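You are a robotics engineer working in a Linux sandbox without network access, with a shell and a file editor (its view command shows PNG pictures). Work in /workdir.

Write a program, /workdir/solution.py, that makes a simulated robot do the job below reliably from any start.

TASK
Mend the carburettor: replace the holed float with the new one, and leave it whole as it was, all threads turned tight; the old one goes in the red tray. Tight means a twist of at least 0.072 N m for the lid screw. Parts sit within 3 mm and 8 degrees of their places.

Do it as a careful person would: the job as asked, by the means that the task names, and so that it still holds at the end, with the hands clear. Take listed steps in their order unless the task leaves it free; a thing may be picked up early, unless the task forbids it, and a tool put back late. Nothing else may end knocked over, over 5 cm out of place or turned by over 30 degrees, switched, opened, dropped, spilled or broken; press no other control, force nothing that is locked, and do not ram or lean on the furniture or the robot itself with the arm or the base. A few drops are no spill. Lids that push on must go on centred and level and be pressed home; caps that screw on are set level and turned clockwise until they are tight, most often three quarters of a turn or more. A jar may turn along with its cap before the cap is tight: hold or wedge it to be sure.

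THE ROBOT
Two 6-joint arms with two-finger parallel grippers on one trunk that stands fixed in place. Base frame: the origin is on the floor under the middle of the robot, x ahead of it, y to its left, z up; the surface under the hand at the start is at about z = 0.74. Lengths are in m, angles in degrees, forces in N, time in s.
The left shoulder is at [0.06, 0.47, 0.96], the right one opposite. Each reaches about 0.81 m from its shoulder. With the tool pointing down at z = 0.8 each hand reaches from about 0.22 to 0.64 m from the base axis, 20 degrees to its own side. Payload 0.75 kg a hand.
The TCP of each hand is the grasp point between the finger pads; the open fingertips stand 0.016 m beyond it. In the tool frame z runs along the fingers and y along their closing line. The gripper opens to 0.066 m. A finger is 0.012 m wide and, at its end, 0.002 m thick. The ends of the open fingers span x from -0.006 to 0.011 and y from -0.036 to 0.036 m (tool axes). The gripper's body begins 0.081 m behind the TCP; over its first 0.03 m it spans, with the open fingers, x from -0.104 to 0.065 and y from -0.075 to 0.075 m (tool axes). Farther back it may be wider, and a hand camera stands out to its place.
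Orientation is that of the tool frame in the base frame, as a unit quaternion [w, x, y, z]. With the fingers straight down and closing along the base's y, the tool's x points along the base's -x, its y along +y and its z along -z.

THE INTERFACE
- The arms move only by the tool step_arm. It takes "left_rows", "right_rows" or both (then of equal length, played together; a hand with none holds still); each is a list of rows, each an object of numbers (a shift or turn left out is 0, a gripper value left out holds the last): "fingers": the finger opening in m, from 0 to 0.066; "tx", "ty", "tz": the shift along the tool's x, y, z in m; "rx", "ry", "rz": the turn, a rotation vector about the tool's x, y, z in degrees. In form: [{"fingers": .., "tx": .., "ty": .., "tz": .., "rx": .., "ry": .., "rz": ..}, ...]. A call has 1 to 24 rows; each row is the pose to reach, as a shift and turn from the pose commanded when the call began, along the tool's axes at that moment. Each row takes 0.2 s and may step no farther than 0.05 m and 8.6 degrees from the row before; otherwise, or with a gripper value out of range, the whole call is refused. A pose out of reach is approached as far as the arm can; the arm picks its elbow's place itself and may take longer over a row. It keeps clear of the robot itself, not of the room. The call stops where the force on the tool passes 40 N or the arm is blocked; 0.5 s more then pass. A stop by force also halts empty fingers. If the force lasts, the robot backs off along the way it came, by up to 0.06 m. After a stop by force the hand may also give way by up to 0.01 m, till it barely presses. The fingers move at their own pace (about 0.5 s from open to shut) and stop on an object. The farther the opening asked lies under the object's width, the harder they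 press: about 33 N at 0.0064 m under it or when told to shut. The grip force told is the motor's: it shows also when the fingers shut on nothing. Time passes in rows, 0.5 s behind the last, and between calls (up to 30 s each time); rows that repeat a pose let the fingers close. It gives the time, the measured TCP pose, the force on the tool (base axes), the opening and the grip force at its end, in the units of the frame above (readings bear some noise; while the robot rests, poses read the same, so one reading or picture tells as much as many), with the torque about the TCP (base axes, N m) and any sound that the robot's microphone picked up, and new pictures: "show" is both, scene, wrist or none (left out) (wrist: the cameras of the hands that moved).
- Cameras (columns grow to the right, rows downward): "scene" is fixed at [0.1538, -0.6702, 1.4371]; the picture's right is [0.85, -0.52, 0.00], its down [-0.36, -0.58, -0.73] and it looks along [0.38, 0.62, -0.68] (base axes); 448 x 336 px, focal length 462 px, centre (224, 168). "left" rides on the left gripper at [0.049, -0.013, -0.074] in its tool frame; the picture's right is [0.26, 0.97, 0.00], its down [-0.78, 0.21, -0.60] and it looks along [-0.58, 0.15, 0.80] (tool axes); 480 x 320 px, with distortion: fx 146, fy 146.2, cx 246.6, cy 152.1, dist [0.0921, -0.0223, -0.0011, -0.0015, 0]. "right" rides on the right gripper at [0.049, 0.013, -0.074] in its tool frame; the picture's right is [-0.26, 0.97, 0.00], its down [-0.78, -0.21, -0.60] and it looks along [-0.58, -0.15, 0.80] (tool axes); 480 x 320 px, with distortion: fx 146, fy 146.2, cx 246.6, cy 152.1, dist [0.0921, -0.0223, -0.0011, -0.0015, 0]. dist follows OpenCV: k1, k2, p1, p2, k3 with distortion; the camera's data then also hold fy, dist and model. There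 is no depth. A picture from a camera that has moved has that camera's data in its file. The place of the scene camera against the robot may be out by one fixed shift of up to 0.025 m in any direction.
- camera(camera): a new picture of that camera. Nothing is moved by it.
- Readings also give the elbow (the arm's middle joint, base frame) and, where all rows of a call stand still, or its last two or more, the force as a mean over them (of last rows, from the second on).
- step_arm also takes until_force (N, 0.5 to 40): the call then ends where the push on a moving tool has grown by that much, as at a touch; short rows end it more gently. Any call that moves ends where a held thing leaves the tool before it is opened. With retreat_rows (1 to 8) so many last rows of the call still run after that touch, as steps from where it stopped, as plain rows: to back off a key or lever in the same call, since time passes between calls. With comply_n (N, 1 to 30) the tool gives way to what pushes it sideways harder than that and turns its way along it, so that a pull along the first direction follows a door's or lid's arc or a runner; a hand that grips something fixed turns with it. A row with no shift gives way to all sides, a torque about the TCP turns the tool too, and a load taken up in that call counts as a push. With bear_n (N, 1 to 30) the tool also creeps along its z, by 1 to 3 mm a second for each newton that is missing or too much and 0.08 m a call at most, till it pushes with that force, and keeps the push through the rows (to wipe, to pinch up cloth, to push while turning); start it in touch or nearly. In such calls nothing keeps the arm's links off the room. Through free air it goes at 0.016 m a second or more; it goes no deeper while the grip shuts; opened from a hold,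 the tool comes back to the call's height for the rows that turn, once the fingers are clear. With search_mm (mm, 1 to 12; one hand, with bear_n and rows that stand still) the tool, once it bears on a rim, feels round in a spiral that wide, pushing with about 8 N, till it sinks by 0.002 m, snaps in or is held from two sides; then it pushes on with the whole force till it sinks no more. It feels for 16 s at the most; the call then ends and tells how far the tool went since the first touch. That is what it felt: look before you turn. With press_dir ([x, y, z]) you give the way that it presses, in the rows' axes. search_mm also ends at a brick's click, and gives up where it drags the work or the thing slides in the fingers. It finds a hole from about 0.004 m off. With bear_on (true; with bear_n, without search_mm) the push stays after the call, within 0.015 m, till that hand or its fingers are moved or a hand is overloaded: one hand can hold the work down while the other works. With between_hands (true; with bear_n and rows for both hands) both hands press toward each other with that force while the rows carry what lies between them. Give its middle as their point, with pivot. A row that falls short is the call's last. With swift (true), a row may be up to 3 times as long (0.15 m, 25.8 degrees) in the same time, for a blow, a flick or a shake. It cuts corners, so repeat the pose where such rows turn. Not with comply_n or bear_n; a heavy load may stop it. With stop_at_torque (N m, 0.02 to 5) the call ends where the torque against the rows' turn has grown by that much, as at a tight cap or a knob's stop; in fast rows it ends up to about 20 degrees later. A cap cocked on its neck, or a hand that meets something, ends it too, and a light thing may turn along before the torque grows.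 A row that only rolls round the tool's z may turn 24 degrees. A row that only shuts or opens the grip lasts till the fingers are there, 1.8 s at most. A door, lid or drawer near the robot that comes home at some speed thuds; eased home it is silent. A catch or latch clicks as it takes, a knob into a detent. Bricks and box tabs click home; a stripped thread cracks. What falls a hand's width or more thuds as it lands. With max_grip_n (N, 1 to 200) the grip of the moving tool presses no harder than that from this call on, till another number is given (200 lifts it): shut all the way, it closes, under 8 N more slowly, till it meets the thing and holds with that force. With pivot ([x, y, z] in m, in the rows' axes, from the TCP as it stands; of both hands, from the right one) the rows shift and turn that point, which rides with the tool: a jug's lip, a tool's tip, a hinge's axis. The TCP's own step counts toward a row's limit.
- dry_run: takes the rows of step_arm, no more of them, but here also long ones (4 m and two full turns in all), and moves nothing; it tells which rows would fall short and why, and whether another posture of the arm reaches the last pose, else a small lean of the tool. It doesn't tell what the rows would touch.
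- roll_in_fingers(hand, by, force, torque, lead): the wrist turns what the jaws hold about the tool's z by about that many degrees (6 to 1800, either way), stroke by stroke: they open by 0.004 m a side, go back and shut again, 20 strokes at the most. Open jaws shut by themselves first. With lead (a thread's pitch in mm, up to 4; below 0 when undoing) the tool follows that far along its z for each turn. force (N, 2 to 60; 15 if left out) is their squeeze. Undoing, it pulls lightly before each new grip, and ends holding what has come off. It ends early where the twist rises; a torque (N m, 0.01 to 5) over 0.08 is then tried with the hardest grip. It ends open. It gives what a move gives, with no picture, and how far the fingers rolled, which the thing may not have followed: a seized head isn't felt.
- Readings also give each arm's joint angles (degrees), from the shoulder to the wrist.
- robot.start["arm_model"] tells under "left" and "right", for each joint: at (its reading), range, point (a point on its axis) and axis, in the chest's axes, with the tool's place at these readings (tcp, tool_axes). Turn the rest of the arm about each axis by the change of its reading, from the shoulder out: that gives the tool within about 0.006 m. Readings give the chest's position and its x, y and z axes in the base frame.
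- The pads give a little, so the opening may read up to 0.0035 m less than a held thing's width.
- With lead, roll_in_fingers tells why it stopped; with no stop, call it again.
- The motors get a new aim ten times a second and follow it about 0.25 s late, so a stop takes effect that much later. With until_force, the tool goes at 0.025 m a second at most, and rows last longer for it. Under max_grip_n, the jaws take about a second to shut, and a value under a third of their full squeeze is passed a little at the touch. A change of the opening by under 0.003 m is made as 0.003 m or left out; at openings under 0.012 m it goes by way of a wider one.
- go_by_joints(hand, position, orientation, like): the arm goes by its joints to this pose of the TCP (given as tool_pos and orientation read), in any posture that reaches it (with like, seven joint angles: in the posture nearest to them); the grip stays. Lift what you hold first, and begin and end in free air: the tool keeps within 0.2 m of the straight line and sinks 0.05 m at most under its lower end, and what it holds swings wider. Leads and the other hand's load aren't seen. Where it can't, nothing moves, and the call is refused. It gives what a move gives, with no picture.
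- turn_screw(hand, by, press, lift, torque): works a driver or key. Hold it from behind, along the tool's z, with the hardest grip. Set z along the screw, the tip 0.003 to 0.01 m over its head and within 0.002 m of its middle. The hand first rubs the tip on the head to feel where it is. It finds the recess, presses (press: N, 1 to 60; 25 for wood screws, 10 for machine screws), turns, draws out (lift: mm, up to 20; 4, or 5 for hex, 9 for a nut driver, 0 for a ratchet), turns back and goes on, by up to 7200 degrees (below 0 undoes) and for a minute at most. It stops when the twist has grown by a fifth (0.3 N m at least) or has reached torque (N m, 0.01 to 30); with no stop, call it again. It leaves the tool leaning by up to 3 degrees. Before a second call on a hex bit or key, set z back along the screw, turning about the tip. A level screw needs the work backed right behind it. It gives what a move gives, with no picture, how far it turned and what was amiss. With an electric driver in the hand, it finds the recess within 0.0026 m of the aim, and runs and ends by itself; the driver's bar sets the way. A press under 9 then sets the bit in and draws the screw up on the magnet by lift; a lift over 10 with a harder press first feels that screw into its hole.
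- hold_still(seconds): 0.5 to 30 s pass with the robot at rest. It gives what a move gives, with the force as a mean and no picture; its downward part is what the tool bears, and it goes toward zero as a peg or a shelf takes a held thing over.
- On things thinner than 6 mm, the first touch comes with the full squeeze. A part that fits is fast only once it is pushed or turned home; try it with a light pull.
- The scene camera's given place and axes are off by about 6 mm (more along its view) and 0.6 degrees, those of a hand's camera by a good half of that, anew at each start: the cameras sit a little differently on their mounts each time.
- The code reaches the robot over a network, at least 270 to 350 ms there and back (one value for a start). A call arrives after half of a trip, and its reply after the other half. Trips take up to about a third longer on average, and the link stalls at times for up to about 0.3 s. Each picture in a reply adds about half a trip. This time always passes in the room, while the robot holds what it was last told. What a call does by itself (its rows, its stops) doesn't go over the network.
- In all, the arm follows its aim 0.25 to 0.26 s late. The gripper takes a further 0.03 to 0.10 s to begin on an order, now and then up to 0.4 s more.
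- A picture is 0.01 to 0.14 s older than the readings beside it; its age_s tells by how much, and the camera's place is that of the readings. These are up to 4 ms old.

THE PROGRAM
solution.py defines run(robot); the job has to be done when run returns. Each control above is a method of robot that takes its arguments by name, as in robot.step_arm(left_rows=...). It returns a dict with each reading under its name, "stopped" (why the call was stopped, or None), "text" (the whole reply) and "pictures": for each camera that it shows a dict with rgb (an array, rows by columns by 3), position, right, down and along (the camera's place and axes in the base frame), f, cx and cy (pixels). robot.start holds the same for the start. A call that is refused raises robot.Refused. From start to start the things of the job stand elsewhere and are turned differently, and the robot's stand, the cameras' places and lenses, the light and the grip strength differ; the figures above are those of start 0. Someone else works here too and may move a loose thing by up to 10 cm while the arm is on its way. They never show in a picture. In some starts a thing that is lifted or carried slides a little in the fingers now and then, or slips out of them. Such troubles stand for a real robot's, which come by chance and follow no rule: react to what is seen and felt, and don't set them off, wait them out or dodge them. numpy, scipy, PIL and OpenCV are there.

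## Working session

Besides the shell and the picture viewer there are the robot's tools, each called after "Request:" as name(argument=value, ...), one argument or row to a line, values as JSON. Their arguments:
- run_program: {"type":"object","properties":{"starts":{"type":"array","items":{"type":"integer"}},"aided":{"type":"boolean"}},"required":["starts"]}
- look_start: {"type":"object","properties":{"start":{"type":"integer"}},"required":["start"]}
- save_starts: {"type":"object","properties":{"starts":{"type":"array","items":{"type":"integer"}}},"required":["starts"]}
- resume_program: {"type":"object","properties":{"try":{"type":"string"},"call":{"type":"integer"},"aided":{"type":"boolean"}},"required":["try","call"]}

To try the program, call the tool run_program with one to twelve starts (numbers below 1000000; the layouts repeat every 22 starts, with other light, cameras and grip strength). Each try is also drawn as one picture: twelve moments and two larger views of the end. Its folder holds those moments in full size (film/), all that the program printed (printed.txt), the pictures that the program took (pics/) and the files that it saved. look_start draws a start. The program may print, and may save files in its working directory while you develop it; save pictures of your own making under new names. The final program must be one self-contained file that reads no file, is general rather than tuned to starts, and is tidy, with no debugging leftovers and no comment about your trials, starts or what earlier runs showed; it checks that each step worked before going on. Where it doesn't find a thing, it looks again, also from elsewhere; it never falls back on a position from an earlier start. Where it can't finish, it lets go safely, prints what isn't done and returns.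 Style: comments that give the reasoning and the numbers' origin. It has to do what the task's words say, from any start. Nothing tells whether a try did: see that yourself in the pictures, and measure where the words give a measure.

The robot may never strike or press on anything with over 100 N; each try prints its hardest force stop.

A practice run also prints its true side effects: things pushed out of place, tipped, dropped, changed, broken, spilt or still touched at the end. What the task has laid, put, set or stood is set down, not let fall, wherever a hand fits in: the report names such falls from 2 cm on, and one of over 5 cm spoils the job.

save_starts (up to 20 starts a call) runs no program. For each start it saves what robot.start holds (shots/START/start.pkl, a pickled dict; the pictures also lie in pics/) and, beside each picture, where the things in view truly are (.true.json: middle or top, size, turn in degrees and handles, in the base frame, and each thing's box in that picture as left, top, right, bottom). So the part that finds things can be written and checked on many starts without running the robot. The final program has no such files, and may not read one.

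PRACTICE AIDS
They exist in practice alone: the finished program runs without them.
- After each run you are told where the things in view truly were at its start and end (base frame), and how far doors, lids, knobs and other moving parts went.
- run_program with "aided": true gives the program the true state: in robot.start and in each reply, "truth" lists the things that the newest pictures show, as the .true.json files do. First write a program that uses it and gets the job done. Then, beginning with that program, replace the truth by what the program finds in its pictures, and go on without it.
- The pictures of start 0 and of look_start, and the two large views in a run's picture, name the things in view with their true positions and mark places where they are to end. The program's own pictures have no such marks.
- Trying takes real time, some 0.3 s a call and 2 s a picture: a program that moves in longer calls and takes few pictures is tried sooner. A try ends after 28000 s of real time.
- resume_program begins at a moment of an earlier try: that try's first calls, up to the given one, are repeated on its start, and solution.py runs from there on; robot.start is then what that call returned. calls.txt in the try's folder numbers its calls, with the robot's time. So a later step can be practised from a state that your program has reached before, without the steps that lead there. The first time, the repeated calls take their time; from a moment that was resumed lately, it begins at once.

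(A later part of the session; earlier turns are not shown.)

```bash
cd /workdir; ls; wc -l src/*; cat src/a_geometry.py src/b_vision.py
```

```text
exp
pics
py
runs
shots
solution.py
src
src_040
src_047
src_051
src_052
src_053
src_056
src_068
src_075
src_088
src_old
start0
tools
view
   66 src/a_geometry.py
  324 src/b_vision.py
  176 src/c_models.py
  345 src/d_arm.py
  353 src/e_things.py
  637 src/f_job.py
 1901 total
import copy
import itertools

import cv2
import numpy as np
from scipy.spatial import ConvexHull
from scipy.spatial.transform import Rotation

MM = 0.001


# ------------------------------------------------------------------ geometry

def pose(rot=np.eye(3), at=(0.0, 0.0, 0.0)):
    T = np.eye(4)
    T[:3, :3], T[:3, 3] = rot, at
    return T


def shift(x=0.0, y=0.0, z=0.0):
    return pose(at=(x, y, z))


def turn(axis, degrees):
    """Rotation about "x", "y", "z" or a given direction, as a pose."""
    axis = np.eye(3)["xyz".index(axis)] if isinstance(axis, str) else unit(axis)
    return pose(Rotation.from_rotvec(axis * np.radians(degrees)).as_matrix())


def small_move(six):
    """Pose from a rotation vector (radians) and a shift."""
    return pose(Rotation.from_rotvec(six[:3]).as_matrix(), six[3:])


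def as_six(T):
    return np.r_[Rotation.from_matrix(T[:3, :3]).as_rotvec(), T[:3, 3]]


def inverse(T):
    return pose(T[:3, :3].T, -T[:3, :3].T @ T[:3, 3])


def apply(T, points):
    return np.asarray(points, float) @ T[:3, :3].T + T[:3, 3]


def unit(v):
    v = np.asarray(v, float)
    return v / np.maximum(np.linalg.norm(v, axis=-1, keepdims=True), 1e-12)


def angle_of(T):
    return float(np.degrees(np.linalg.norm(as_six(T)[:3])))


def tilt_of(T):
    """Angle between the z axis of a pose and that of its frame, in degrees."""
    return float(np.degrees(np.arccos(np.clip(T[2, 2], -1, 1))))


def yaw_of(T):
    return float(np.degrees(np.arctan2(T[1, 0] - T[0, 1], T[0, 0] + T[1, 1])))


def wrap(degrees, period=360.0):
    return (degrees + period / 2) % period - period / 2


# ------------------------------------------------------------------ pictures

# Typical colours as (log red/green, log blue/green). Only differences between
# them are used, so brightness and a camera's colour cast drop out.
CHROMA = {
    "bench": (-0.17, -0.12), "blue": (-0.25, 0.30), "grey": (0.0, 0.03),
    "brass": (0.20, -0.85), "red": (1.00, -0.10), "wood": (0.17, -0.22), "tarnish": (-0.02, -0.18),
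}


def chroma(rgb):
    logs = np.log(rgb + 10.0)  # the offset keeps the grain of dark pixels small
    return np.stack([logs[..., 0] - logs[..., 1], logs[..., 2] - logs[..., 1]], -1)


class Picture:
    """One picture with its lens, and the camera's place by the readings."""

    def __init__(self, data):
        self.rgb = np.asarray(data["rgb"], np.float32)
        self.focal = np.array([data["f"], data.get("fy", data["f"])], float)
        self.centre = np.array([data["cx"], data["cy"]], float)
        self.dist = np.array(data.get("dist", np.zeros(5)), float)
        self.size = np.array(self.rgb.shape[1::-1])
        u, _, vt = np.linalg.svd(np.stack([data["right"], data["down"], data["along"]], 1))
        self.read = pose(u @ vt, data["position"])

    def project(self, points):
        """Pixels of points given in the camera's frame."""
        depth = np.maximum(points[..., 2], 1e-4)
        x, y = points[..., 0] / depth, points[..., 1] / depth
        k1, k2, p1, p2, k3 = self.dist
        r2 = np.minimum(x * x + y * y, 4.0)  # the lens formula folds back beyond
        gain = 1 + r2 * (k1 + r2 * (k2 + r2 * k3))
        bent = [x * gain + 2 * p1 * x * y + p2 * (r2 + 2 * x * x),
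                y * gain + 2 * p2 * x * y + p1 * (r2 + 2 * y * y)]
        return np.stack(bent, -1) * self.focal + self.centre

    def rays(self, pixels):
        """Directions (with z = 1) of pixels in the camera's frame."""
        pixels = np.asarray(pixels, float)
        rays = np.concatenate([(pixels - self.centre) / self.focal, np.ones(pixels.shape[:-1] + (1,))], -1)
        for _ in range(8):
            rays[..., :2] += 0.9 * (pixels - self.project(rays)) / self.focal
        return rays

    def shows(self, pixels, margin=3):
        return np.all((pixels > margin) & (pixels < self.size - 1 - margin), -1)

    def sample(self, pixels, image=None):
        """Values at a two-dimensional array of pixels."""
        pixels = pixels.astype(np.float32)
        image = self.rgb if image is None else image
        return cv2.remap(image, pixels[..., 0], pixels[..., 1], cv2.INTER_LINEAR,
                         borderMode=cv2.BORDER_REPLICATE)

    def profiles(self, pixels, normals, offsets):
        """Colours across an edge, averaged over three pixels along it."""
        line = pixels[:, None] + normals[:, None] * offsets[None, :, None]
        along = (normals[:, ::-1] * (1, -1))[:, None]
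        return sum(self.sample(line + k * along) for k in (-1, 0, 1)) / 3


class Solid:
    """A convex piece of a thing, in the thing's frame.

    Its colour is a key of CHROMA, or None where it only hides what is behind.
    """

    def __init__(self, points, colour=None, outline=True):
        self.points = np.asarray(points, float) * MM
        self.colour = colour
        self.outline = outline and colour is not None
        self.planes = np.unique(ConvexHull(self.points).equations.round(7), axis=0)

    def lies_under(self, point):
        return bool(np.isfinite(self.depth(np.r_[point[:2], 1.0], np.array([[0, 0, -1]]))[0]))

    def depth(self, origin, rays):
        """How far along each ray the solid begins; infinite where it is missed."""
        slope = rays @ self.planes[:, :3].T
        room = -(self.planes[:, :3] @ origin + self.planes[:, 3])
        reach = room / np.where(np.abs(slope) < 1e-12, 1e-12, slope)
        enter = np.where(slope < 0, reach, 0.0).max(1)
        leave = np.where(slope >= 0, reach, np.inf).min(1)
        return np.where(enter < leave, enter, np.inf)


def ring(radius, z, x=0.0, y=0.0, sides=32, phase=0.0):
    a = np.radians(phase) + np.arange(sides) * 2 * np.pi / sides
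    return np.c_[x + radius * np.cos(a), y + radius * np.sin(a), np.full(sides, float(z))]


def drum(radius, low, high, x=0.0, y=0.0, sides=32, phase=0.0):
    return np.vstack([ring(radius, z, x, y, sides, phase) for z in (low, high)])


def box(xs, ys, zs):
    return np.array([(x, y, z) for x in xs for y in ys for z in zs], float)


def first_hits(rays, solids):
    """Index of the solid that each ray meets first, or -1. Solids: (solid, pose in camera)."""
    depths = [solid.depth(inverse(T)[:3, 3], rays @ T[:3, :3]) for solid, T in solids]
    return np.where(np.isfinite(np.min(depths, 0)), np.argmin(depths, 0), -1), np.min(depths, 0)


def silhouette(picture, solid, T, spacing):
    """Samples on the outline of a solid at pose T: corner pairs, shares between them, normals."""
    points = apply(T, solid.points)
    if points[:, 2].min() < 0.005:
        return np.zeros((0, 2), int), np.zeros(0), np.zeros((0, 2))
    flat = points[:, :2] / points[:, 2:]
    hull = ConvexHull(flat).vertices
    pairs = np.c_[hull, np.roll(hull, -1)]
    lengths = np.linalg.norm(flat[pairs[:, 1]] - flat[pairs[:, 0]], axis=1) * picture.focal[0]
    ends = np.cumsum(lengths)
    at = np.linspace(0, ends[-1], int(np.clip(ends[-1] / spacing, 12, 400)), endpoint=False) + 1e-6
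    side = np.searchsorted(ends, at)
    pairs, share = pairs[side], 1 - (ends[side] - at) / lengths[side]
    a, b = points[pairs[:, 0]], points[pairs[:, 1]]
    spot = a + (b - a) * share[:, None]
    along = unit(picture.project(spot + 1e-5 * unit(b - a)) - picture.project(spot))
    return pairs, share, along[:, ::-1] * (1, -1)


def on_solid(solid, pairs, share):
    a, b = solid.points[pairs[:, 0]], solid.points[pairs[:, 1]]
    return a + (b - a) * share[:, None]


def peak_offsets(curves, index, step):
    """Where between the samples the peak at each index lies, by a parabola."""
    rows = np.arange(len(index))
    a, b, c = curves[rows, index - 1], curves[rows, index], curves[rows, index + 1]
    return step * np.clip(0.5 * (a - c) / np.minimum(a - 2 * b + c, -1e-9), -1, 1)


def find_edges(picture, pixels, normals, contrast, reach):
    """Offsets along the normals to where the colour changes by about `contrast`.

    Chroma picks the right edge, since shadows and highlights hardly show in it.
    Blur biases chroma toward the darker side, so the exact place is then taken
    from the plain colours, which blur mixes evenly.
    """
    offsets = np.arange(-reach - 4, reach + 4.01, 0.5)
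    colours = picture.profiles(pixels, normals, offsets)
    size = np.linalg.norm(contrast, axis=1)
    inner = (chroma(colours) * (contrast / size[:, None] ** 2)[:, None]).sum(2)
    inner = cv2.blur(inner, (3, 1))
    drop = np.zeros_like(inner)
    drop[:, 3:-3] = inner[:, :-6] - inner[:, 6:]
    liking = np.where(np.abs(offsets) <= reach, 1 - 0.4 * (offsets / reach) ** 2, 0)
    index = np.argmax(np.maximum(drop, 0) * liking + 1e-9 * liking, 1)
    rows = np.arange(len(index))
    found = drop[rows, index] > 0.22
    step = unit(colours[rows, index - 4] - colours[rows, index + 4])
    mixed = (colours * step[:, None]).sum(2)
    fall = np.zeros_like(mixed)
    fall[:, 2:-2] = mixed[:, :-4] - mixed[:, 4:]
    near = np.abs(offsets[None] - offsets[index][:, None]) <= 1.01
    index = np.argmax(np.where(near, fall, -np.inf), 1)
    return offsets[index] + peak_offsets(fall, index, 0.5), found


def outline_points(picture, solids, count, reach, spacing=3.0):
    """Match the outlines of the first `count` solids with edges in the picture.

    Only stretches count that are in sight and stand against another colour.
    Returns, for each such sample, its solid, corner pair and share, the pixel
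    of the matching edge, the normal there, and whether an edge was found.
    """
    parts = []
    for k, (solid, T) in enumerate(solids[:count]):
        if solid.outline:
            pairs, share, normals = silhouette(picture, solid, T, spacing)
            parts.append((np.full(len(share), k), pairs, share, normals, apply(T, on_solid(solid, pairs, share))))
    owner, pairs, share, normals, points = (np.concatenate(column) for column in zip(*parts))
    pixels = picture.project(points)
    colours = np.array([CHROMA.get(solid.colour, (np.nan, np.nan)) for solid, _ in solids] + [CHROMA["bench"]])
    good = picture.shows(pixels, 5)
    if good.any():
        inside, _ = first_hits(picture.rays(pixels - 0.7 * normals), solids)
        deeper, _ = first_hits(picture.rays(pixels - 2.0 * normals), solids)
        outside, behind = first_hits(picture.rays(pixels + 0.7 * normals), solids)
        farther, _ = first_hits(picture.rays(pixels + 2.5 * normals), solids)
        contrast = colours[owner] - colours[outside]
        good &= (inside == owner) & (behind > points[:, 2] - 0.002) & (np.linalg.norm(contrast, axis=1) > 0.1)
        good &= np.all(colours[deeper] == colours[owner], 1) & np.all(colours[farther] == colours[outside], 1)
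    owner, pairs, share, normals, pixels = (a[good] for a in (owner, pairs, share, normals, pixels))
    if not good.any():
        return owner, pairs, share, pixels, normals, np.zeros(0, bool)
    offsets, found = find_edges(picture, pixels, normals, contrast[good], reach)
    return owner, pairs, share, pixels + normals * offsets[:, None], normals, found


class Fit:
    """Outcome of laying a model on a picture."""

    def __init__(self, values, information, pull, matched, seen):
        self.values = values            # the fitted unknowns
        self.information = information  # what the edges alone tell of them ...
        self.pull = pull                # ... as normal equations about `values`
        self.matched = matched          # outline samples with an edge within a pixel
        self.seen = seen                # outline samples in sight
        self.share = matched / max(seen, 1)


def robust_steps(misses, values, prior, scale, steps=4):
    """Gauss-Newton steps on pixel misses, with Cauchy weights against wrong matches."""
    for _ in range(steps):
        miss = misses(values)
        slopes = np.array([(misses(values + 1e-6 * e) - miss) / 1e-6 for e in np.eye(len(values))]).T
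        # Neighbouring samples err alike, so about four of them count as one.
        weighted = slopes.T / (4 * (scale ** 2 + miss ** 2))
        information, pull = weighted @ slopes, -weighted @ miss
        step = np.linalg.solve(information + prior, pull - prior @ values)
        values = values + step
    return values, information, pull - information @ step


def fit_model(picture, solids, place, spread, others=(), reaches=(4, 3, 2), spacing=3.0):
    """Fit the unknowns of place(unknowns), the pose of `solids` in the camera's frame.

    The unknowns are expected about zero with covariance (or deviations) `spread`.
    `others` are solids with known poses that hide the model or stand behind it.
    """
    spread = np.asarray(spread, float)
    prior = np.linalg.inv(spread if spread.ndim == 2 else np.diag(spread ** 2))
    values = np.zeros(len(prior))
    for reach in reaches:
        scene = [(solid, place(values)) for solid in solids] + list(others)
        owner, pairs, share, edges, normals, found = outline_points(picture, scene, len(solids), reach, spacing)
        if found.sum() < 5:
            return Fit(values, np.zeros_like(prior), np.zeros_like(values), 0, len(found))
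        points = np.zeros((len(owner), 3))
        for k in set(owner):
            points[owner == k] = on_solid(solids[k], pairs[owner == k], share[owner == k])

        def misses(v):
            return ((picture.project(apply(place(v), points)) - edges) * normals).sum(1)[found]

        values, information, pull = robust_steps(misses, values, prior, max(0.4, reach / 5))
    return Fit(values, information, pull, int((np.abs(misses(values)) < 1).sum()), len(found))


def colour_masks(picture, camera):
    """For each key of CHROMA, the pixels that come nearest to it.

    The colour cast is taken from the bench, which fills most of the view under the camera.
    """
    smooth = cv2.GaussianBlur(picture.rgb, (0, 0), 0.7)
    steps = np.arange(-0.25, 0.25, 0.01)
    ground = np.stack(np.meshgrid(steps, steps, [0.0]), -1).reshape(-1, 3) + np.r_[camera[:2, 3], 0]
    pixels = picture.project(apply(inverse(camera), ground))
    samples = picture.sample(pixels[None], smooth)[0][picture.shows(pixels)]
    samples = samples[chroma(samples).sum(1) < -0.08]  # greenish ones only
    bench, light = np.array(CHROMA["bench"]), 0.0
    for radius in (0.2, 0.12, 0.07, 0.07):
        near = samples[np.linalg.norm(chroma(samples) - bench, axis=1) < radius]
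        if len(near):
            bench, light = np.median(chroma(near), 0), np.median(near.mean(1))
    shades = chroma(smooth) - bench + CHROMA["bench"]
    away = {name: np.linalg.norm(shades - shade, axis=2) for name, shade in CHROMA.items()}
    # Tarnish is too much like wood, so the two don't compete. It is the darker one.
    nearest = {but: np.min([away[name] for name in away if name != but], 0) for but in ("wood", "tarnish")}
    masks = {name: away[name] == nearest["tarnish"] for name in CHROMA}
    masks["tarnish"] = (away["tarnish"] == nearest["wood"]) & (smooth.mean(2) < 1.15 * light)
    return masks


def patches(picture, camera, mask, height, gap=1):
    """Lay each patch of a mask on a level plane: gives its pose (x along it), length and width.

    Patches less than `gap` pixels apart count as one.
    """
    mask = cv2.morphologyEx(mask.astype(np.uint8), cv2.MORPH_OPEN, np.ones((3, 3), np.uint8))
    count, index = cv2.connectedComponents(cv2.dilate(mask, np.ones((gap, gap), np.uint8)))
    for k in range(1, count):
        rays = picture.rays(np.argwhere((index == k) & (mask > 0))[:, ::-1]) @ camera[:3, :3].T
        if len(rays) >= 15 and unit(rays)[:, 2].max() < -0.15:
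            points = camera[:3, 3] + rays * (height - camera[2, 3]) / rays[:, 2:]
            (x, y), (length, width), yaw = cv2.minAreaRect(points[:, :2].astype(np.float32))
            if width > length:
                length, width, yaw = width, length, yaw + 90
            yield shift(x, y) @ turn("z", yaw), length, width


def brass_specks(picture, ground):
    """Pixels of the small spots that are most plainly yellower than what is round them, where that is partly `ground`."""
    yellow = chroma(cv2.GaussianBlur(picture.rgb, (0, 0), 0.7)) @ np.float32([1, -1])
    yellow = np.maximum(yellow, np.median(yellow))  # or else grey would count as yellow against blue
    speck = cv2.GaussianBlur(yellow, (0, 0), 1.5) - cv2.GaussianBlur(yellow, (0, 0), 5)
    peaks = (speck == cv2.dilate(speck, np.ones((9, 9)))) & (cv2.blur(np.float32(ground), (31, 31)) > 0.1)
    pixels = np.argwhere(peaks & (speck > 0.06))
    return pixels[np.argsort(-speck[tuple(pixels.T)])[:25], ::-1]


def shape_score(picture, mask, solids, T):
    """How well solids at a pose in the camera's frame lie on a mask, with little of it round them."""
    hulls = [cv2.convexHull(np.int32(picture.project(apply(T, solid.points)).round())) for solid in solids]
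    zones = np.zeros(mask.shape, np.uint8)
    cv2.polylines(zones, hulls, True, 1, thickness=7)
    for hull in hulls:
        cv2.fillConvexPoly(zones, hull, 2)
    outside, inside = (mask[zones == zone].sum() / max((zones == zone).sum(), 1) for zone in (1, 2))
    return inside - 0.7 * outside


def colour_share(picture, solids, count):
    """How much of what should be in sight of the first `count` solids has their colour."""
    points = np.vstack([apply(T, s.points.mean(0) + share * (s.points - s.points.mean(0)))
                        for s, T in solids[:count] for share in (0.4, 0.8)])
    pixels = picture.project(points)
    pixels = pixels[picture.shows(pixels) & (points[:, 2] > 0)]
    if len(pixels) == 0:
        return 0.0
    owner, _ = first_hits(picture.rays(pixels), solids)
    own = (owner >= 0) & (owner < count)
    columns, rows = pixels[own].round().astype(int).T
    hits = [picture.masks[solids[k][0].colour][row, column] for k, row, column in zip(owner[own], rows, columns)]
    return sum(hits) / max(len(hits), 1)
```

```bash
cd /workdir; cat src/c_models.py src/d_arm.py
```

```text
# -------------------------------------------------------------------- models
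# Sizes in mm, measured by fitting these shapes to close pictures from many sides.
# The work frame has its origin on the bench under the middle of the float
# chamber, x toward the brass cap, y along the lid's two screws and z up.

PLATE_TOP = 4.7    # of the blue base plate
RIM = 64.0         # top of the chamber's flange, where the lid lies
LID_TOP = 5.0      # above the rim: the face under the screw heads
BOSS_TOP = 25.0    # above the rim: the boss that the lid is lifted by
SCREW_Y = 31.0     # the screws stand this far to either side
SPIGOT = 4.0       # how far the lid reaches into the chamber


def diamond(radius, ear, low, high):
    return np.vstack([drum(radius, low, high)] + [drum(ear, low, high, 0, y, 16) for y in (-SCREW_Y, SCREW_Y)])


def pipe(*stations):
    """Part of the air passage, along y, from (radius, y) stations."""
    return np.vstack([ring(r, y, 52, 46, 16)[:, [0, 2, 1]] for r, y in stations])


BODY = [
    Solid(box((-36, 81), (-51.9, 61.2), (0, PLATE_TOP)), "blue"),
    *[Solid(drum(5.9, PLATE_TOP, 8.8, x, y, 12), "grey") for x in (-25.5, 15.6) for y in (-41.5, 51)],
    Solid(box((32.8, 71.8), (42.5, 51.4), (PLATE_TOP, 64)), "blue"),
    Solid(drum(15, PLATE_TOP, 26), "blue", outline=False),
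    Solid(drum(23.2, 25.4, 53), "grey"),
    Solid(diamond(23.5, 6.7, 53, RIM), "grey"),
    Solid(drum(14.8, 80.1, 86.8, 52.1, -0.3), "brass"),
    Solid(drum(2.8, 86, 99, 52, 0, 8), "brass", outline=False),
    Solid(drum(12.5, 45, 81, 52, 0, 16), "grey", outline=False),
    Solid(pipe((15.5, 42), (15.5, -25))),
    Solid(pipe((15.5, -22), (21, -44))),
    Solid(box((15, 45), (-9, 9), (30, 52))),
]

# The lid's frame lies in its under face.
NIPPLE = Solid(drum(3.5, BOSS_TOP, 37, sides=16), "brass", outline=False)
LID = [
    Solid(diamond(23.5, 7, 0, LID_TOP), "grey"),
    Solid(drum(11.5, LID_TOP, BOSS_TOP), "grey"),
    Solid(drum(17.5, -SPIGOT, 0), "grey"),
    NIPPLE,
]
SEAT = shift(z=RIM * MM)


# A screw's frame lies in the under face of its head.
SHANK = 10.0
SHANK_RADIUS = 2.0
HEAD_RADIUS = 4.1
SCREW = [Solid(np.vstack([drum(HEAD_RADIUS, 0, 2.8, sides=24), ring(3, 4.9, sides=24)]), "brass"),
         Solid(drum(SHANK_RADIUS, -SHANK, 0, sides=16), "brass")]

# The frames of these lie in their under faces.
FLOAT = [Solid(np.vstack([ring(15.5, 0), drum(17, 1.5, 24.5), ring(15.5, 26)]), "brass"),
         Solid(drum(5.2, 26, 47), "brass")]
DULL_FLOAT = [Solid(s.points / MM, "tarnish") for s in FLOAT]
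CHAMBER_FLOOR = 30.0
FLOAT_SEAT = shift(z=CHAMBER_FLOOR * MM)
TRAY = [Solid(np.vstack([box((-55, 55), (-41, 41), (0, 22)), box((-51, 51), (-45, 45), (0, 22))]), "red")]
TRAY_FLOOR = 4.0
TRAY_BOTTOM = Solid(box((-55, 55), (-45, 45), (0, TRAY_FLOOR)), "red")
BLOCK_TOP = 12.0
BLOCK = [Solid(np.vstack([box((-35, 35), (-13.5, 13.5), (0, BLOCK_TOP)),
                          box((-32.5, 32.5), (-16, 16), (0, BLOCK_TOP))]), "wood")]
BLOCK_HOLE = 18.0  # its two holes lie this far from its middle
BLOCK_LIFT = 2.2   # a screw's head stands this far over it


def match_screw(picture, camera, poses, length):
    """The one of many nearby poses at which a screw best covers the brass in a picture; None if none does.

    A screw is some 12 pixels wide and full of highlights, so its patch says more than its edges do.
    The head shows as a disc, and the `length` of shank that is in sight as a bar with round ends.
    """
    seen = inverse(camera) @ np.array(poses)
    heads, tips = (picture.project(seen[:, :3, 3] + seen[:, :3, 2] * z) for z in (1.7 * MM, -length))
    steps = np.arange(-18, 18.01, 0.6)
    window = heads.mean(0) + np.stack(np.meshgrid(steps, steps), -1)
    # Dark brass shows best in its hue; highlights are pale in hue, but still far more green than blue.
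    hue = -picture.sample(window, chroma(cv2.GaussianBlur(picture.rgb, (0, 0), 0.6)))[..., 1]
    yellow = hue + picture.sample(window) @ (0, 1, -1) / 60
    ground, peak = np.percentile(yellow, (75, 99))  # a screw fills about a tenth of the window
    brass = 5 * (yellow - ground) / max(peak - ground, 0.6) - 2
    scale = picture.focal[0] * MM / seen[:, 2, 3].mean()
    offsets, bars = window.reshape(-1, 2) - heads[:, None], (tips - heads)[:, None]
    shares = np.clip((offsets * bars).sum(2) / np.maximum((bars ** 2).sum(2), 1e-6), 0, 1)
    inside = np.maximum(HEAD_RADIUS * scale - np.linalg.norm(offsets, axis=2),
                        SHANK_RADIUS * scale - np.linalg.norm(offsets - shares[..., None] * bars, axis=2))
    scores = np.clip(inside + 0.5, 0, 1) @ np.clip(brass, -1, 1).ravel()
    return poses[np.argmax(scores)] if scores.max() > 0 else None


def moved(solids, T):
    return [Solid(apply(T, s.points) / MM, s.colour, s.outline) for s in solids]


# A finger in the tool's frame, with its pad in the plane y = 0.
FINGERTIPS = MM * np.array([3, 0, 14])  # the middle of their last 4 mm
FINGER_EDGES = MM * np.array([
    [(9.1, 3.2, 13.1), (14.1, 13.0, -11.0)],    # along its back
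    [(6.5, 0.2, 16.0), (0.9, 0.1, 15.8)],       # across its tip
    [(-1.9, 0.2, 13.8), (-16.0, 4.1, -26.0)],   # along its pad, far from the camera
])
FINGER_HULLS = [
    np.vstack([box((-2, 9.5), (-1, 3), (17,)), box((-16, 17), (2, 18), (-20,))]),
    np.vstack([box((-16, 17), (2, 18), (-20,)), box((-24, 26), (5, 45), (-42,)), box((25,), (4, 45), (-25,))]),
    box((-30, 26), (4, 45), (-42, -80)),
]
FINGERS = {side: [Solid(hull * (1, side, 1)) for hull in FINGER_HULLS] for side in (-1, 1)}


def finger_outline(picture, mount, opening):
    """Points along the fingers' straight edges (tool frame), with their outward normals in the picture."""
    points, normals = [], []
    to_camera = inverse(mount)
    for side in (-1, 1):
        for (a, b), count, outward in zip(FINGER_EDGES, (14, 4, 20), (-side, side, side)):
            line = (np.linspace(a, b, count) + (0, opening / 2, 0)) * (1, side, 1)
            along = unit(np.gradient(picture.project(apply(to_camera, line)), axis=0))
            points.append(line)
            normals.append(along[:, ::-1] * (-1, 1) * outward)
    return np.vstack(points), np.vstack(normals)


def fit_mount(nominal, shots):
    """Find the camera's true place on the hand from (picture, opening) shots of the fingers, the widest first.

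    Returns the mount and the share of the fingers' outline that was matched.
    """
    def mount_of(values):
        return shift(*values[3:]) @ nominal @ small_move(np.r_[values[:3], 0, 0, 0])

    def difference(a, b):
        """The fingers are grey and may be as bright as the bench, so hue counts more than brightness."""
        step = a - b
        return np.linalg.norm(step - 0.7 * step.mean(-1, keepdims=True), axis=-1)

    # A mount is off by up to about 10 mm, too far to match edges at once: try a grid first.
    steps = np.arange(-12, 12.1, 1.5) * MM
    grid = np.stack(np.meshgrid(steps, steps, steps), -1).reshape(-1, 3)
    score = -(grid ** 2).sum(1) / (12 * MM) ** 2
    for picture, opening in shots:
        points, normals = finger_outline(picture, nominal, opening)
        pixels = picture.project(apply(inverse(nominal), points[None] - grid[:, None]))
        inner, outer = (picture.sample(pixels + k * normals) for k in (-2, 2))
        # Beside a finger lies the same background as in the widest shot; beside one of its facets it doesn't.
        changed = difference(outer, shots[0][0].sample(pixels + 2 * normals))
        score += (np.minimum(difference(inner, outer), 15) - np.minimum(changed, 15)).sum(1) / 15
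    values = np.r_[0, 0, 0, grid[np.argmax(score)]]

    prior = np.diag(1 / np.array([np.radians(0.3)] * 3 + [4 * MM] * 3) ** 2)
    for reach in (3, 2, 1.5, 1.5):
        matches = []
        for picture, opening in shots:
            points, normals = finger_outline(picture, mount_of(values), opening)
            pixels = picture.project(apply(inverse(mount_of(values)), points))
            offsets = np.arange(-reach - 1.5, reach + 1.51, 0.5)
            colours = picture.profiles(pixels, normals, offsets)
            rise = difference(colours[:, 4:], colours[:, :-4])
            index = np.argmax(rise[:, 1:-1], 1) + 1
            edges = pixels + normals * (offsets[index + 2] + peak_offsets(rise, index, 0.5))[:, None]
            found = picture.shows(pixels) & (rise.max(1) > 6)
            matches.append((picture, points[found], edges[found], normals[found]))

        def misses(v):
            to_camera = inverse(mount_of(v))
            return np.concatenate([((picture.project(apply(to_camera, points)) - edges) * normals).sum(1)
                                   for picture, points, edges, normals in matches])

        values, _, _ = robust_steps(misses, values, prior, max(reach / 6, 0.3))
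    return mount_of(values), (np.abs(misses(values)) < 0.7).sum() / (len(shots) * len(points))


# ----------------------------------------------------------------------- arms

DOWN = pose(np.diag([-1.0, 1.0, -1.0]))  # fingers down, closing along y, camera on the robot's side
OPEN = 0.066
BENCH_HEIGHT = 0.74
CRUISE = 0.165  # height of the TCP at which a held float clears the carburettor (0.1 m) by 15 mm
ELBOW, ELBOW_SLOPE = 35, 0.6
UPRIGHT_REACH = 0.58  # from the shoulder, with the fingers straight down


class Failure(Exception):
    """A step of the job that could not be done."""


class Mishap(Failure):
    """Something that a fresh look and another attempt may put right."""


def hand_pose(point, yaw, lean=0.0, pad=(0.0, 0.0, 0.0)):
    """The tool with its `pad` at a point, and its fingers leaning toward `yaw` about their closing line."""
    return shift(*point) @ turn("z", yaw) @ turn("y", -lean) @ DOWN @ shift(*-np.asarray(pad))


class Arm:
    """One arm: its kinematics, what its readings are off by, and its joints' friction.

    All poses given to it and by it are true poses of the tool in the work frame.
    """

    JOINTS = [0, 1, 3, 4, 5, 6]  # the third of the seven listed joints is fixed
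    # These two were fitted to the joints' readings in free moves.
    DEAD_BAND = np.array([0.31, 0.76, 0.38, 0.1, 0.1, 0.3])  # degrees by which its aim must lead a joint to move it
    SAG = 4.0  # degrees that the shoulder hangs lower for each metre of reach
    STRETCH = np.array([0, 1.1, -2.1, 0, 1, 0])  # joint turns that just lengthen the arm, whose two links are alike
    # What the readings are off by: six joint offsets (degrees), a shift, and a
    # small turn and shift of the tool that holds only nearby.
    NEARBY = np.array([np.radians(0.2)] * 3 + [0.5 * MM] * 3)
    DOUBT = np.r_[1.0, 1.0, 1.0, 2.5, 2.5, 2.5, 25 * MM, 25 * MM, 12 * MM, NEARBY]

    def __init__(self, robot, hand):
        self.robot, self.hand = robot, hand
        model = robot.start["arm_model"][hand]
        chest = pose(np.array(robot.start["chest axes"], float).T, robot.start["chest position"])
        self.axes = unit(np.array(model["axis"])[self.JOINTS] @ chest[:3, :3].T)
        self.pivots = apply(chest, np.array(model["point"])[self.JOINTS])
        self.zero = np.array(model["at"])[self.JOINTS]
        self.limits = np.array(model["range"])[self.JOINTS]
        u, _, vt = np.linalg.svd(np.array(model["tool_axes"]).T)
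        self.rest = chest @ pose(u @ vt, model["tcp"])
        self.origin = np.array([0.0, 0.0, BENCH_HEIGHT])  # of the work frame, in the base frame
        self.error = np.zeros(15)
        self.doubt = np.diag(self.DOUBT ** 2)
        self.droop = np.zeros(6)  # how far the joints rest from their aims, beyond friction and SAG
        self.side = 1 if hand == "left" else -1
        self.held = None
        self.read = None
        self.take(robot.start)
        self.command = self.aim(self.joints, np.zeros(6))  # the pose from which the robot counts the next rows
        self.mount = inverse(self.read) @ Picture(robot.start["pictures"][hand]).read

    # -- kinematics

    def forward(self, joints):
        """Tool pose in the base frame, and its turn and shift (tool axes) per degree of each joint."""
        turns = Rotation.from_rotvec(self.axes * np.radians(joints - self.zero)[:, None]).as_matrix()
        T, axes, pivots = np.eye(4), [], []
        for rot, axis, pivot in zip(turns, self.axes, self.pivots):
            axes.append(T[:3, :3] @ axis)
            pivots.append(apply(T, pivot))
            T = T @ pose(rot, pivot - rot @ pivot)
        T = T @ self.rest
        slopes = np.c_[axes @ T[:3, :3], np.cross(axes, T[:3, 3] - pivots) @ T[:3, :3]]
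        return T, np.radians(slopes.T)

    def solve(self, T, joints):
        """Joints for a tool pose in the base frame, from a guess; None if there are none."""
        weight = np.array([0.2] * 3 + [1.0] * 3)
        for _ in range(40):
            here, slopes = self.forward(joints)
            miss, slopes = as_six(inverse(here) @ T) * weight, slopes * weight[:, None]
            if np.linalg.norm(miss) < 2e-5:
                return joints
            step = np.linalg.solve(slopes.T @ slopes + 1e-9 * np.eye(6), slopes.T @ miss)
            joints = joints + step * min(1.0, 20 / np.abs(step).max())
            joints[2] = max(joints[2], self.limits[2, 0])  # the elbow stays bent upward
        return None

    def offset(self, points):
        """Level way from the shoulder to points in the work frame."""
        return np.asarray(points)[..., :2] + (self.origin - self.error[6:9] - self.pivots[0])[:2]

    def distance(self, points):
        return np.linalg.norm(self.offset(points), axis=-1)

    def bearing(self, point):
        x, y = self.offset(point)
        return float(np.degrees(np.arctan2(y, x)))

    def roll(self, T):
        return wrap(self.bearing(T[:3, 3]) - yaw_of(T @ DOWN))

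    def posture(self, target):
        """Joints for a target, or None unless they are well within their ranges."""
        goal = shift(*(self.origin - self.error[6:9])) @ target
        # The left arm counts its first and last joints the other way round.
        waist, roll = np.sign(self.axes[0, 2]) * np.array([self.bearing(target[:3, 3]), self.roll(target)])
        joints = self.solve(goal, np.array([waist, 40, 60, 0, 80, roll]))
        if joints is None:
            return None
        joints = joints - self.error[:6]
        low, high = self.limits[:, 0] + 4, self.limits[:, 1] - 4
        # The straighter the elbow, the more the tool's height wanders, so the hand rather leans a little more.
        low[2] = max(ELBOW - ELBOW_SLOPE * tilt_of(target @ DOWN), 18)
        return joints if np.all((joints > low) & (joints < high)) else None

    def elbow(self, target):
        """How far the elbow is bent at a target; zero if that is out of reach."""
        joints = self.posture(target)
        return 0.0 if joints is None else joints[2]

    def tip(self, T):
        """Where the foot of the held thing, or else the middle of the fingertips, is with the tool at T."""
        return apply(T @ self.held.hold, (0, 0, -self.held.foot)) if self.held else apply(T, FINGERTIPS)

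    def leant(self, target, degrees, swing=0.0):
        """The target, leant about its tip away from the shoulder, or `swing` degrees beside that way."""
        about = shift(*self.tip(target)) @ turn("z", self.bearing(self.tip(target)) + swing)
        return about @ turn("y", -degrees) @ inverse(about) @ target

    def within_reach(self, target):
        """The target, leant outward just as far as the arm needs."""
        lean = next((lean for lean in range(0, 46, 3) if self.posture(self.leant(target, lean)) is not None), None)
        if lean is None:
            raise Mishap(f"the {self.hand} hand cannot reach that far")
        for less in (1.5, 0.8, 0.4, 0.2):
            if lean and self.posture(self.leant(target, lean - less)) is not None:
                lean -= less
        return self.leant(target, lean)

    def above(self, target, height):
        """The pose at a height on the best way down to a target.

        Going straight down, the heavy joints hardly move, so they stick and slip and the
        tool ends 2 mm off. If the hand straightens up meanwhile, by a degree in 6 mm,
        they all slide steadily, and it ends within about half a millimetre.
        """
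        return shift(z=height) @ self.leant(target, min(height / 0.0055, 7), 25 * self.side)

    def view_of(self, point, height, swing=0.0):
        """The steepest pose, with the TCP at a height, from which the camera sees a point on the bench."""
        for lean in range(0, 49, 3):
            rot = (turn("z", self.bearing(point)) @ turn("y", -lean) @ turn("z", swing) @ DOWN)[:3, :3]
            # The picture is clear from 12 degrees behind the tool's axis to the fingertips, 30 degrees ahead of it.
            ray, camera = rot @ (-np.tan(np.radians(10)), 0, 1), rot @ self.mount[:3, 3]
            view = pose(rot, np.r_[point[:2], 0] + ray * (height + camera[2]) / ray[2] - camera)
            if self.elbow(view) > 35:
                return view
        return self.within_reach(view)

    # -- readings

    def take(self, reply):
        before = self.read
        w, x, y, z = reply[self.hand + "_orientation"]
        self.read = pose(Rotation.from_quat([x, y, z, w]).as_matrix(), reply[self.hand + "_tool_pos"])
        self.joints = np.array(reply[self.hand + "_joint angles"], float)[self.JOINTS]
        self.opening = reply[self.hand + "_gripper_width"]
        self.grip = reply[self.hand + "_grasp_force"]
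        self.force = np.array(reply[self.hand + "_ft_force"])
        if before is not None:
            # The part of the error that holds only nearby fades over some 6 cm or 60 degrees.
            way = inverse(before) @ self.read
            kept = np.exp(-np.linalg.norm(way[:3, 3]) / 0.06 - angle_of(way) / 60 - 0.05)
            fade = np.r_[np.ones(9), np.full(6, kept)]
            self.error = self.error * fade
            self.doubt = self.doubt * np.outer(fade, fade) + np.diag((1 - fade ** 2) * self.DOUBT ** 2)

    def tool(self, error=None):
        """Where the tool truly is."""
        error = self.error if error is None else error
        bend = self.forward(self.joints + error[:6])[0] @ inverse(self.forward(self.joints)[0])
        return shift(*(error[6:9] - self.origin)) @ bend @ self.read @ small_move(error[9:])

    def camera(self):
        return self.tool() @ self.mount

    def fingers(self):
        """The fingers as solids in the camera's frame."""
        return [(solid, inverse(self.mount) @ shift(y=side * self.opening / 2))
                for side, solids in FINGERS.items() for solid in solids]

    def look(self):
        data = self.robot.camera(camera=self.hand)["pictures"][self.hand]
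        return Picture(data)

    def locate(self, picture, solids, others=(), reaches=(4, 3, 2)):
        """Learn the tool's true pose from a picture of solids that stand in the work frame."""
        tool = self.tool()
        slopes = np.array([as_six(inverse(tool) @ self.tool(self.error + 1e-6 * e)) / 1e-6
                           for e in np.eye(15)]).T
        fit = fit_model(picture, solids, lambda v: inverse(tool @ small_move(v) @ self.mount),
                        slopes @ self.doubt @ slopes.T, self.fingers() + list(others), reaches)
        fit.used = fit.matched >= 25 and fit.share >= 0.6
        if fit.used:
            self.doubt = np.linalg.inv(np.linalg.inv(self.doubt) + slopes.T @ fit.information @ slopes)
            self.error = self.error + self.doubt @ slopes.T @ (fit.pull + fit.information @ fit.values)
        return fit

    # -- moves

    def play(self, rows, **options):
        reply = self.robot.step_arm(**{self.hand + "_rows": rows}, **options)
        self.take(reply)
        if reply["stopped"]:
            self.command = self.aim(self.joints, np.zeros(6))
        if self.held and self.opening < 3 * MM:  # nothing is held by a part so thin
            thing, self.held = self.held, None
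            thing.dropped = True
            raise Mishap(f"the {thing.name} slipped out of the fingers")
        return reply

    def set_fingers(self, opening):
        self.play([{"fingers": float(opening)}] * 2)

    def aim(self, joints, lead):
        """The pose that has to be commanded to hold these joints with their aims ahead by `lead`."""
        reach = np.linalg.norm((self.forward(joints)[0][:3, 3] - self.pivots[0])[:2])
        aims = joints + lead + self.droop - self.SAG * reach * np.eye(6)[1]
        return self.read @ inverse(self.forward(self.joints)[0]) @ self.forward(aims)[0]

    def lead(self):
        """How far each joint's aim is ahead of it now."""
        way = as_six(inverse(self.aim(self.joints, 0)) @ self.command)
        return np.clip(np.linalg.solve(self.forward(self.joints)[1], way), -8, 8)

    def drive(self, path, leads, fingers=None, **options):
        """Play joint changes `path`, with each joint's aim led by `leads`."""
        back, rows = inverse(self.command), []
        for change, lead in zip(path, leads):
            self.command = self.command if lead is None else self.aim(self.joints + change, lead)
            six = as_six(back @ self.command)
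            rows.append(dict(zip(("rx", "ry", "rz", "tx", "ty", "tz"), map(float, np.r_[np.degrees(six[:3]), six[3:]]))))
            if fingers is not None:
                rows[-1]["fingers"] = float(fingers)
        return self.play(rows, **options)

    def learn(self, before, leads):
        """Put down to droop whatever a free move ended off by, beyond what friction explains."""
        lead, gone = self.lead(), self.joints - before
        # The robot's aims stray by a millimetre or two along the arm, anew in each move, so that part counts little.
        # It shows in the wrist, which has hardly any friction.
        stray = self.STRETCH * (lead[4] - leads[4])
        expected = np.where(gone * np.sign(leads) > 0.25, leads, np.clip(lead - stray, -self.DEAD_BAND, self.DEAD_BAND))
        self.droop = self.droop + 0.5 * (lead - stray - expected) + 0.15 * stray

    def move(self, target, fingers=None, pace=0.025, touching=False):
        """Go straight to a pose, `pace` metres a row at most, with the joints' friction taken up."""
        here = self.tool()
        way = as_six(inverse(here) @ target)
        length = max(np.linalg.norm(way[3:]) / pace, np.degrees(np.linalg.norm(way[:3])) / 6.5)
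        if length > 18:
            reply = self.move(here @ small_move(way / 2), fingers, pace)
            return reply if reply["stopped"] else self.move(target, fingers, pace, touching)
        # The last rows are short, or the arm would slide on past its aim.
        steps = np.r_[np.ones(int(np.ceil(length))), 0.5, 0.2]
        first = self.joints + self.error[:6]
        start, joints = self.forward(first)[0], [first]
        for share in np.cumsum(steps) / steps.sum():
            joints.append(self.solve(start @ small_move(way * share), joints[-1]))
            if joints[-1] is None or np.any(np.clip(joints[-1], *self.limits.T) != joints[-1]):
                raise Mishap(f"the {self.hand} hand cannot reach that far")
        path = np.array(joints) - first
        pushes = np.diff(path, axis=0) / (steps / steps.sum())[:, None]
        leads = self.DEAD_BAND * np.clip(pushes / 0.05, -1, 1)
        before = self.joints
        reply = self.drive(path, np.vstack([leads[:1], leads]), fingers)
        if not touching and not reply["stopped"]:
            self.learn(before, leads[-1])
        return reply

    def relax(self):
        """Stop pressing on what the tool has come down on."""
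        self.drive([np.zeros(6)] * 2, [self.lead() / 2, np.zeros(6)])

    def travel(self, target, fingers=None):
        """Go to a pose: over the top of everything on the bench, unless it is straight up or down."""
        here = self.tool()
        ends = [here, target] if np.linalg.norm((target - here)[:2, 3]) > 0.012 else []
        if abs(self.roll(target) - self.roll(here)) > 150:  # the wrist may have to go the long way round
            ends = [here, hand_pose(here[:2, 3], self.bearing(here[:3, 3])), target]
        stops = [self.within_reach(shift(z=CRUISE - T[2, 3]) @ T) for T in ends if T[2, 3] < CRUISE - 0.01]
        for stop in stops + [target]:
            if self.move(stop, fingers)["stopped"]:
                raise Mishap(f"the {self.hand} arm met something on its way")

    def miss(self, target):
        """Turn and shift from the tool to a target, in the tool's axes."""
        return as_six(inverse(self.tool()) @ target)

    def change_to(self, target):
        """What the joints have to turn by to reach a nearby pose."""
        first = self.joints + self.error[:6]
        joints = self.solve(self.forward(first)[0] @ inverse(self.tool()) @ target, first)
        if joints is None:
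            raise Mishap(f"the {self.hand} hand cannot reach that far")
        return joints - first

    def swivel(self, rest, point, degrees, fingers, pace=20.0):
        """Set the fingers, then turn about the upright through the tool's `point`, and end with the tips pressed down.

        `rest` is the pose at which they touch. The wrist alone steers, leaning by
        a degree or so, since the other joints cannot be moved by so little.
        """
        first, here = self.joints + self.error[:6], self.tool()
        base = here @ inverse(self.forward(first)[0])

        def state(change):
            T = base @ self.forward(first + change)[0]
            return np.r_[apply(T, point)[:2] / MM, yaw_of(T @ inverse(here))]

        start, end = state(np.zeros(6)), np.r_[apply(rest, point)[:2] / MM, degrees]
        # Near the end of its reach the elbow wanders beyond its dead band, and then has to come back.
        homing = self.change_to(rest) * (1, 1, 1, 0, 0, 0)
        slip = homing * (0, 1, 1, 0, 0, 0) * (1 - self.DEAD_BAND[2] / max(abs(homing[2]), self.DEAD_BAND[2]))
        path = [np.zeros(6)]
        count = max(int(np.ceil(abs(degrees) / pace)), 2)
        for goal in np.linspace(start, end, count + 1)[1:]:
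            change = path[-1] + slip / count
            for _ in range(3):
                now = state(change)
                slopes = np.array([(state(change + 0.01 * e) - now) / 0.01 for e in np.eye(6)[3:]]).T
                change[3:] += np.linalg.solve(slopes, goal - now)
            path.append(change)
        # Shoulder and elbow press with some 3 N. Open tips would drag the hand about, so they are eased meanwhile.
        down = self.forward(first)[1][5] * (0, 1, 1, 0, 0, 0)
        friction = self.DEAD_BAND * np.sign(down)
        pressed = homing - slip + friction + 0.6 * down / abs(down[1])
        turning = homing - slip - 0.3 * friction if fingers else pressed
        wrist = [self.DEAD_BAND * np.clip(step / 0.05, -1, 1) for step in np.diff(path, axis=0)]
        # The first row does not move, so it lasts until the fingers are there.
        leads = [None] + [turning + lead for lead in wrist] + [pressed + wrist[-1]] * (2 if fingers else 1)
        path += path[-1:] * (len(leads) - len(path))
        return self.drive(path, leads, fingers, swift=pace > 8)
```

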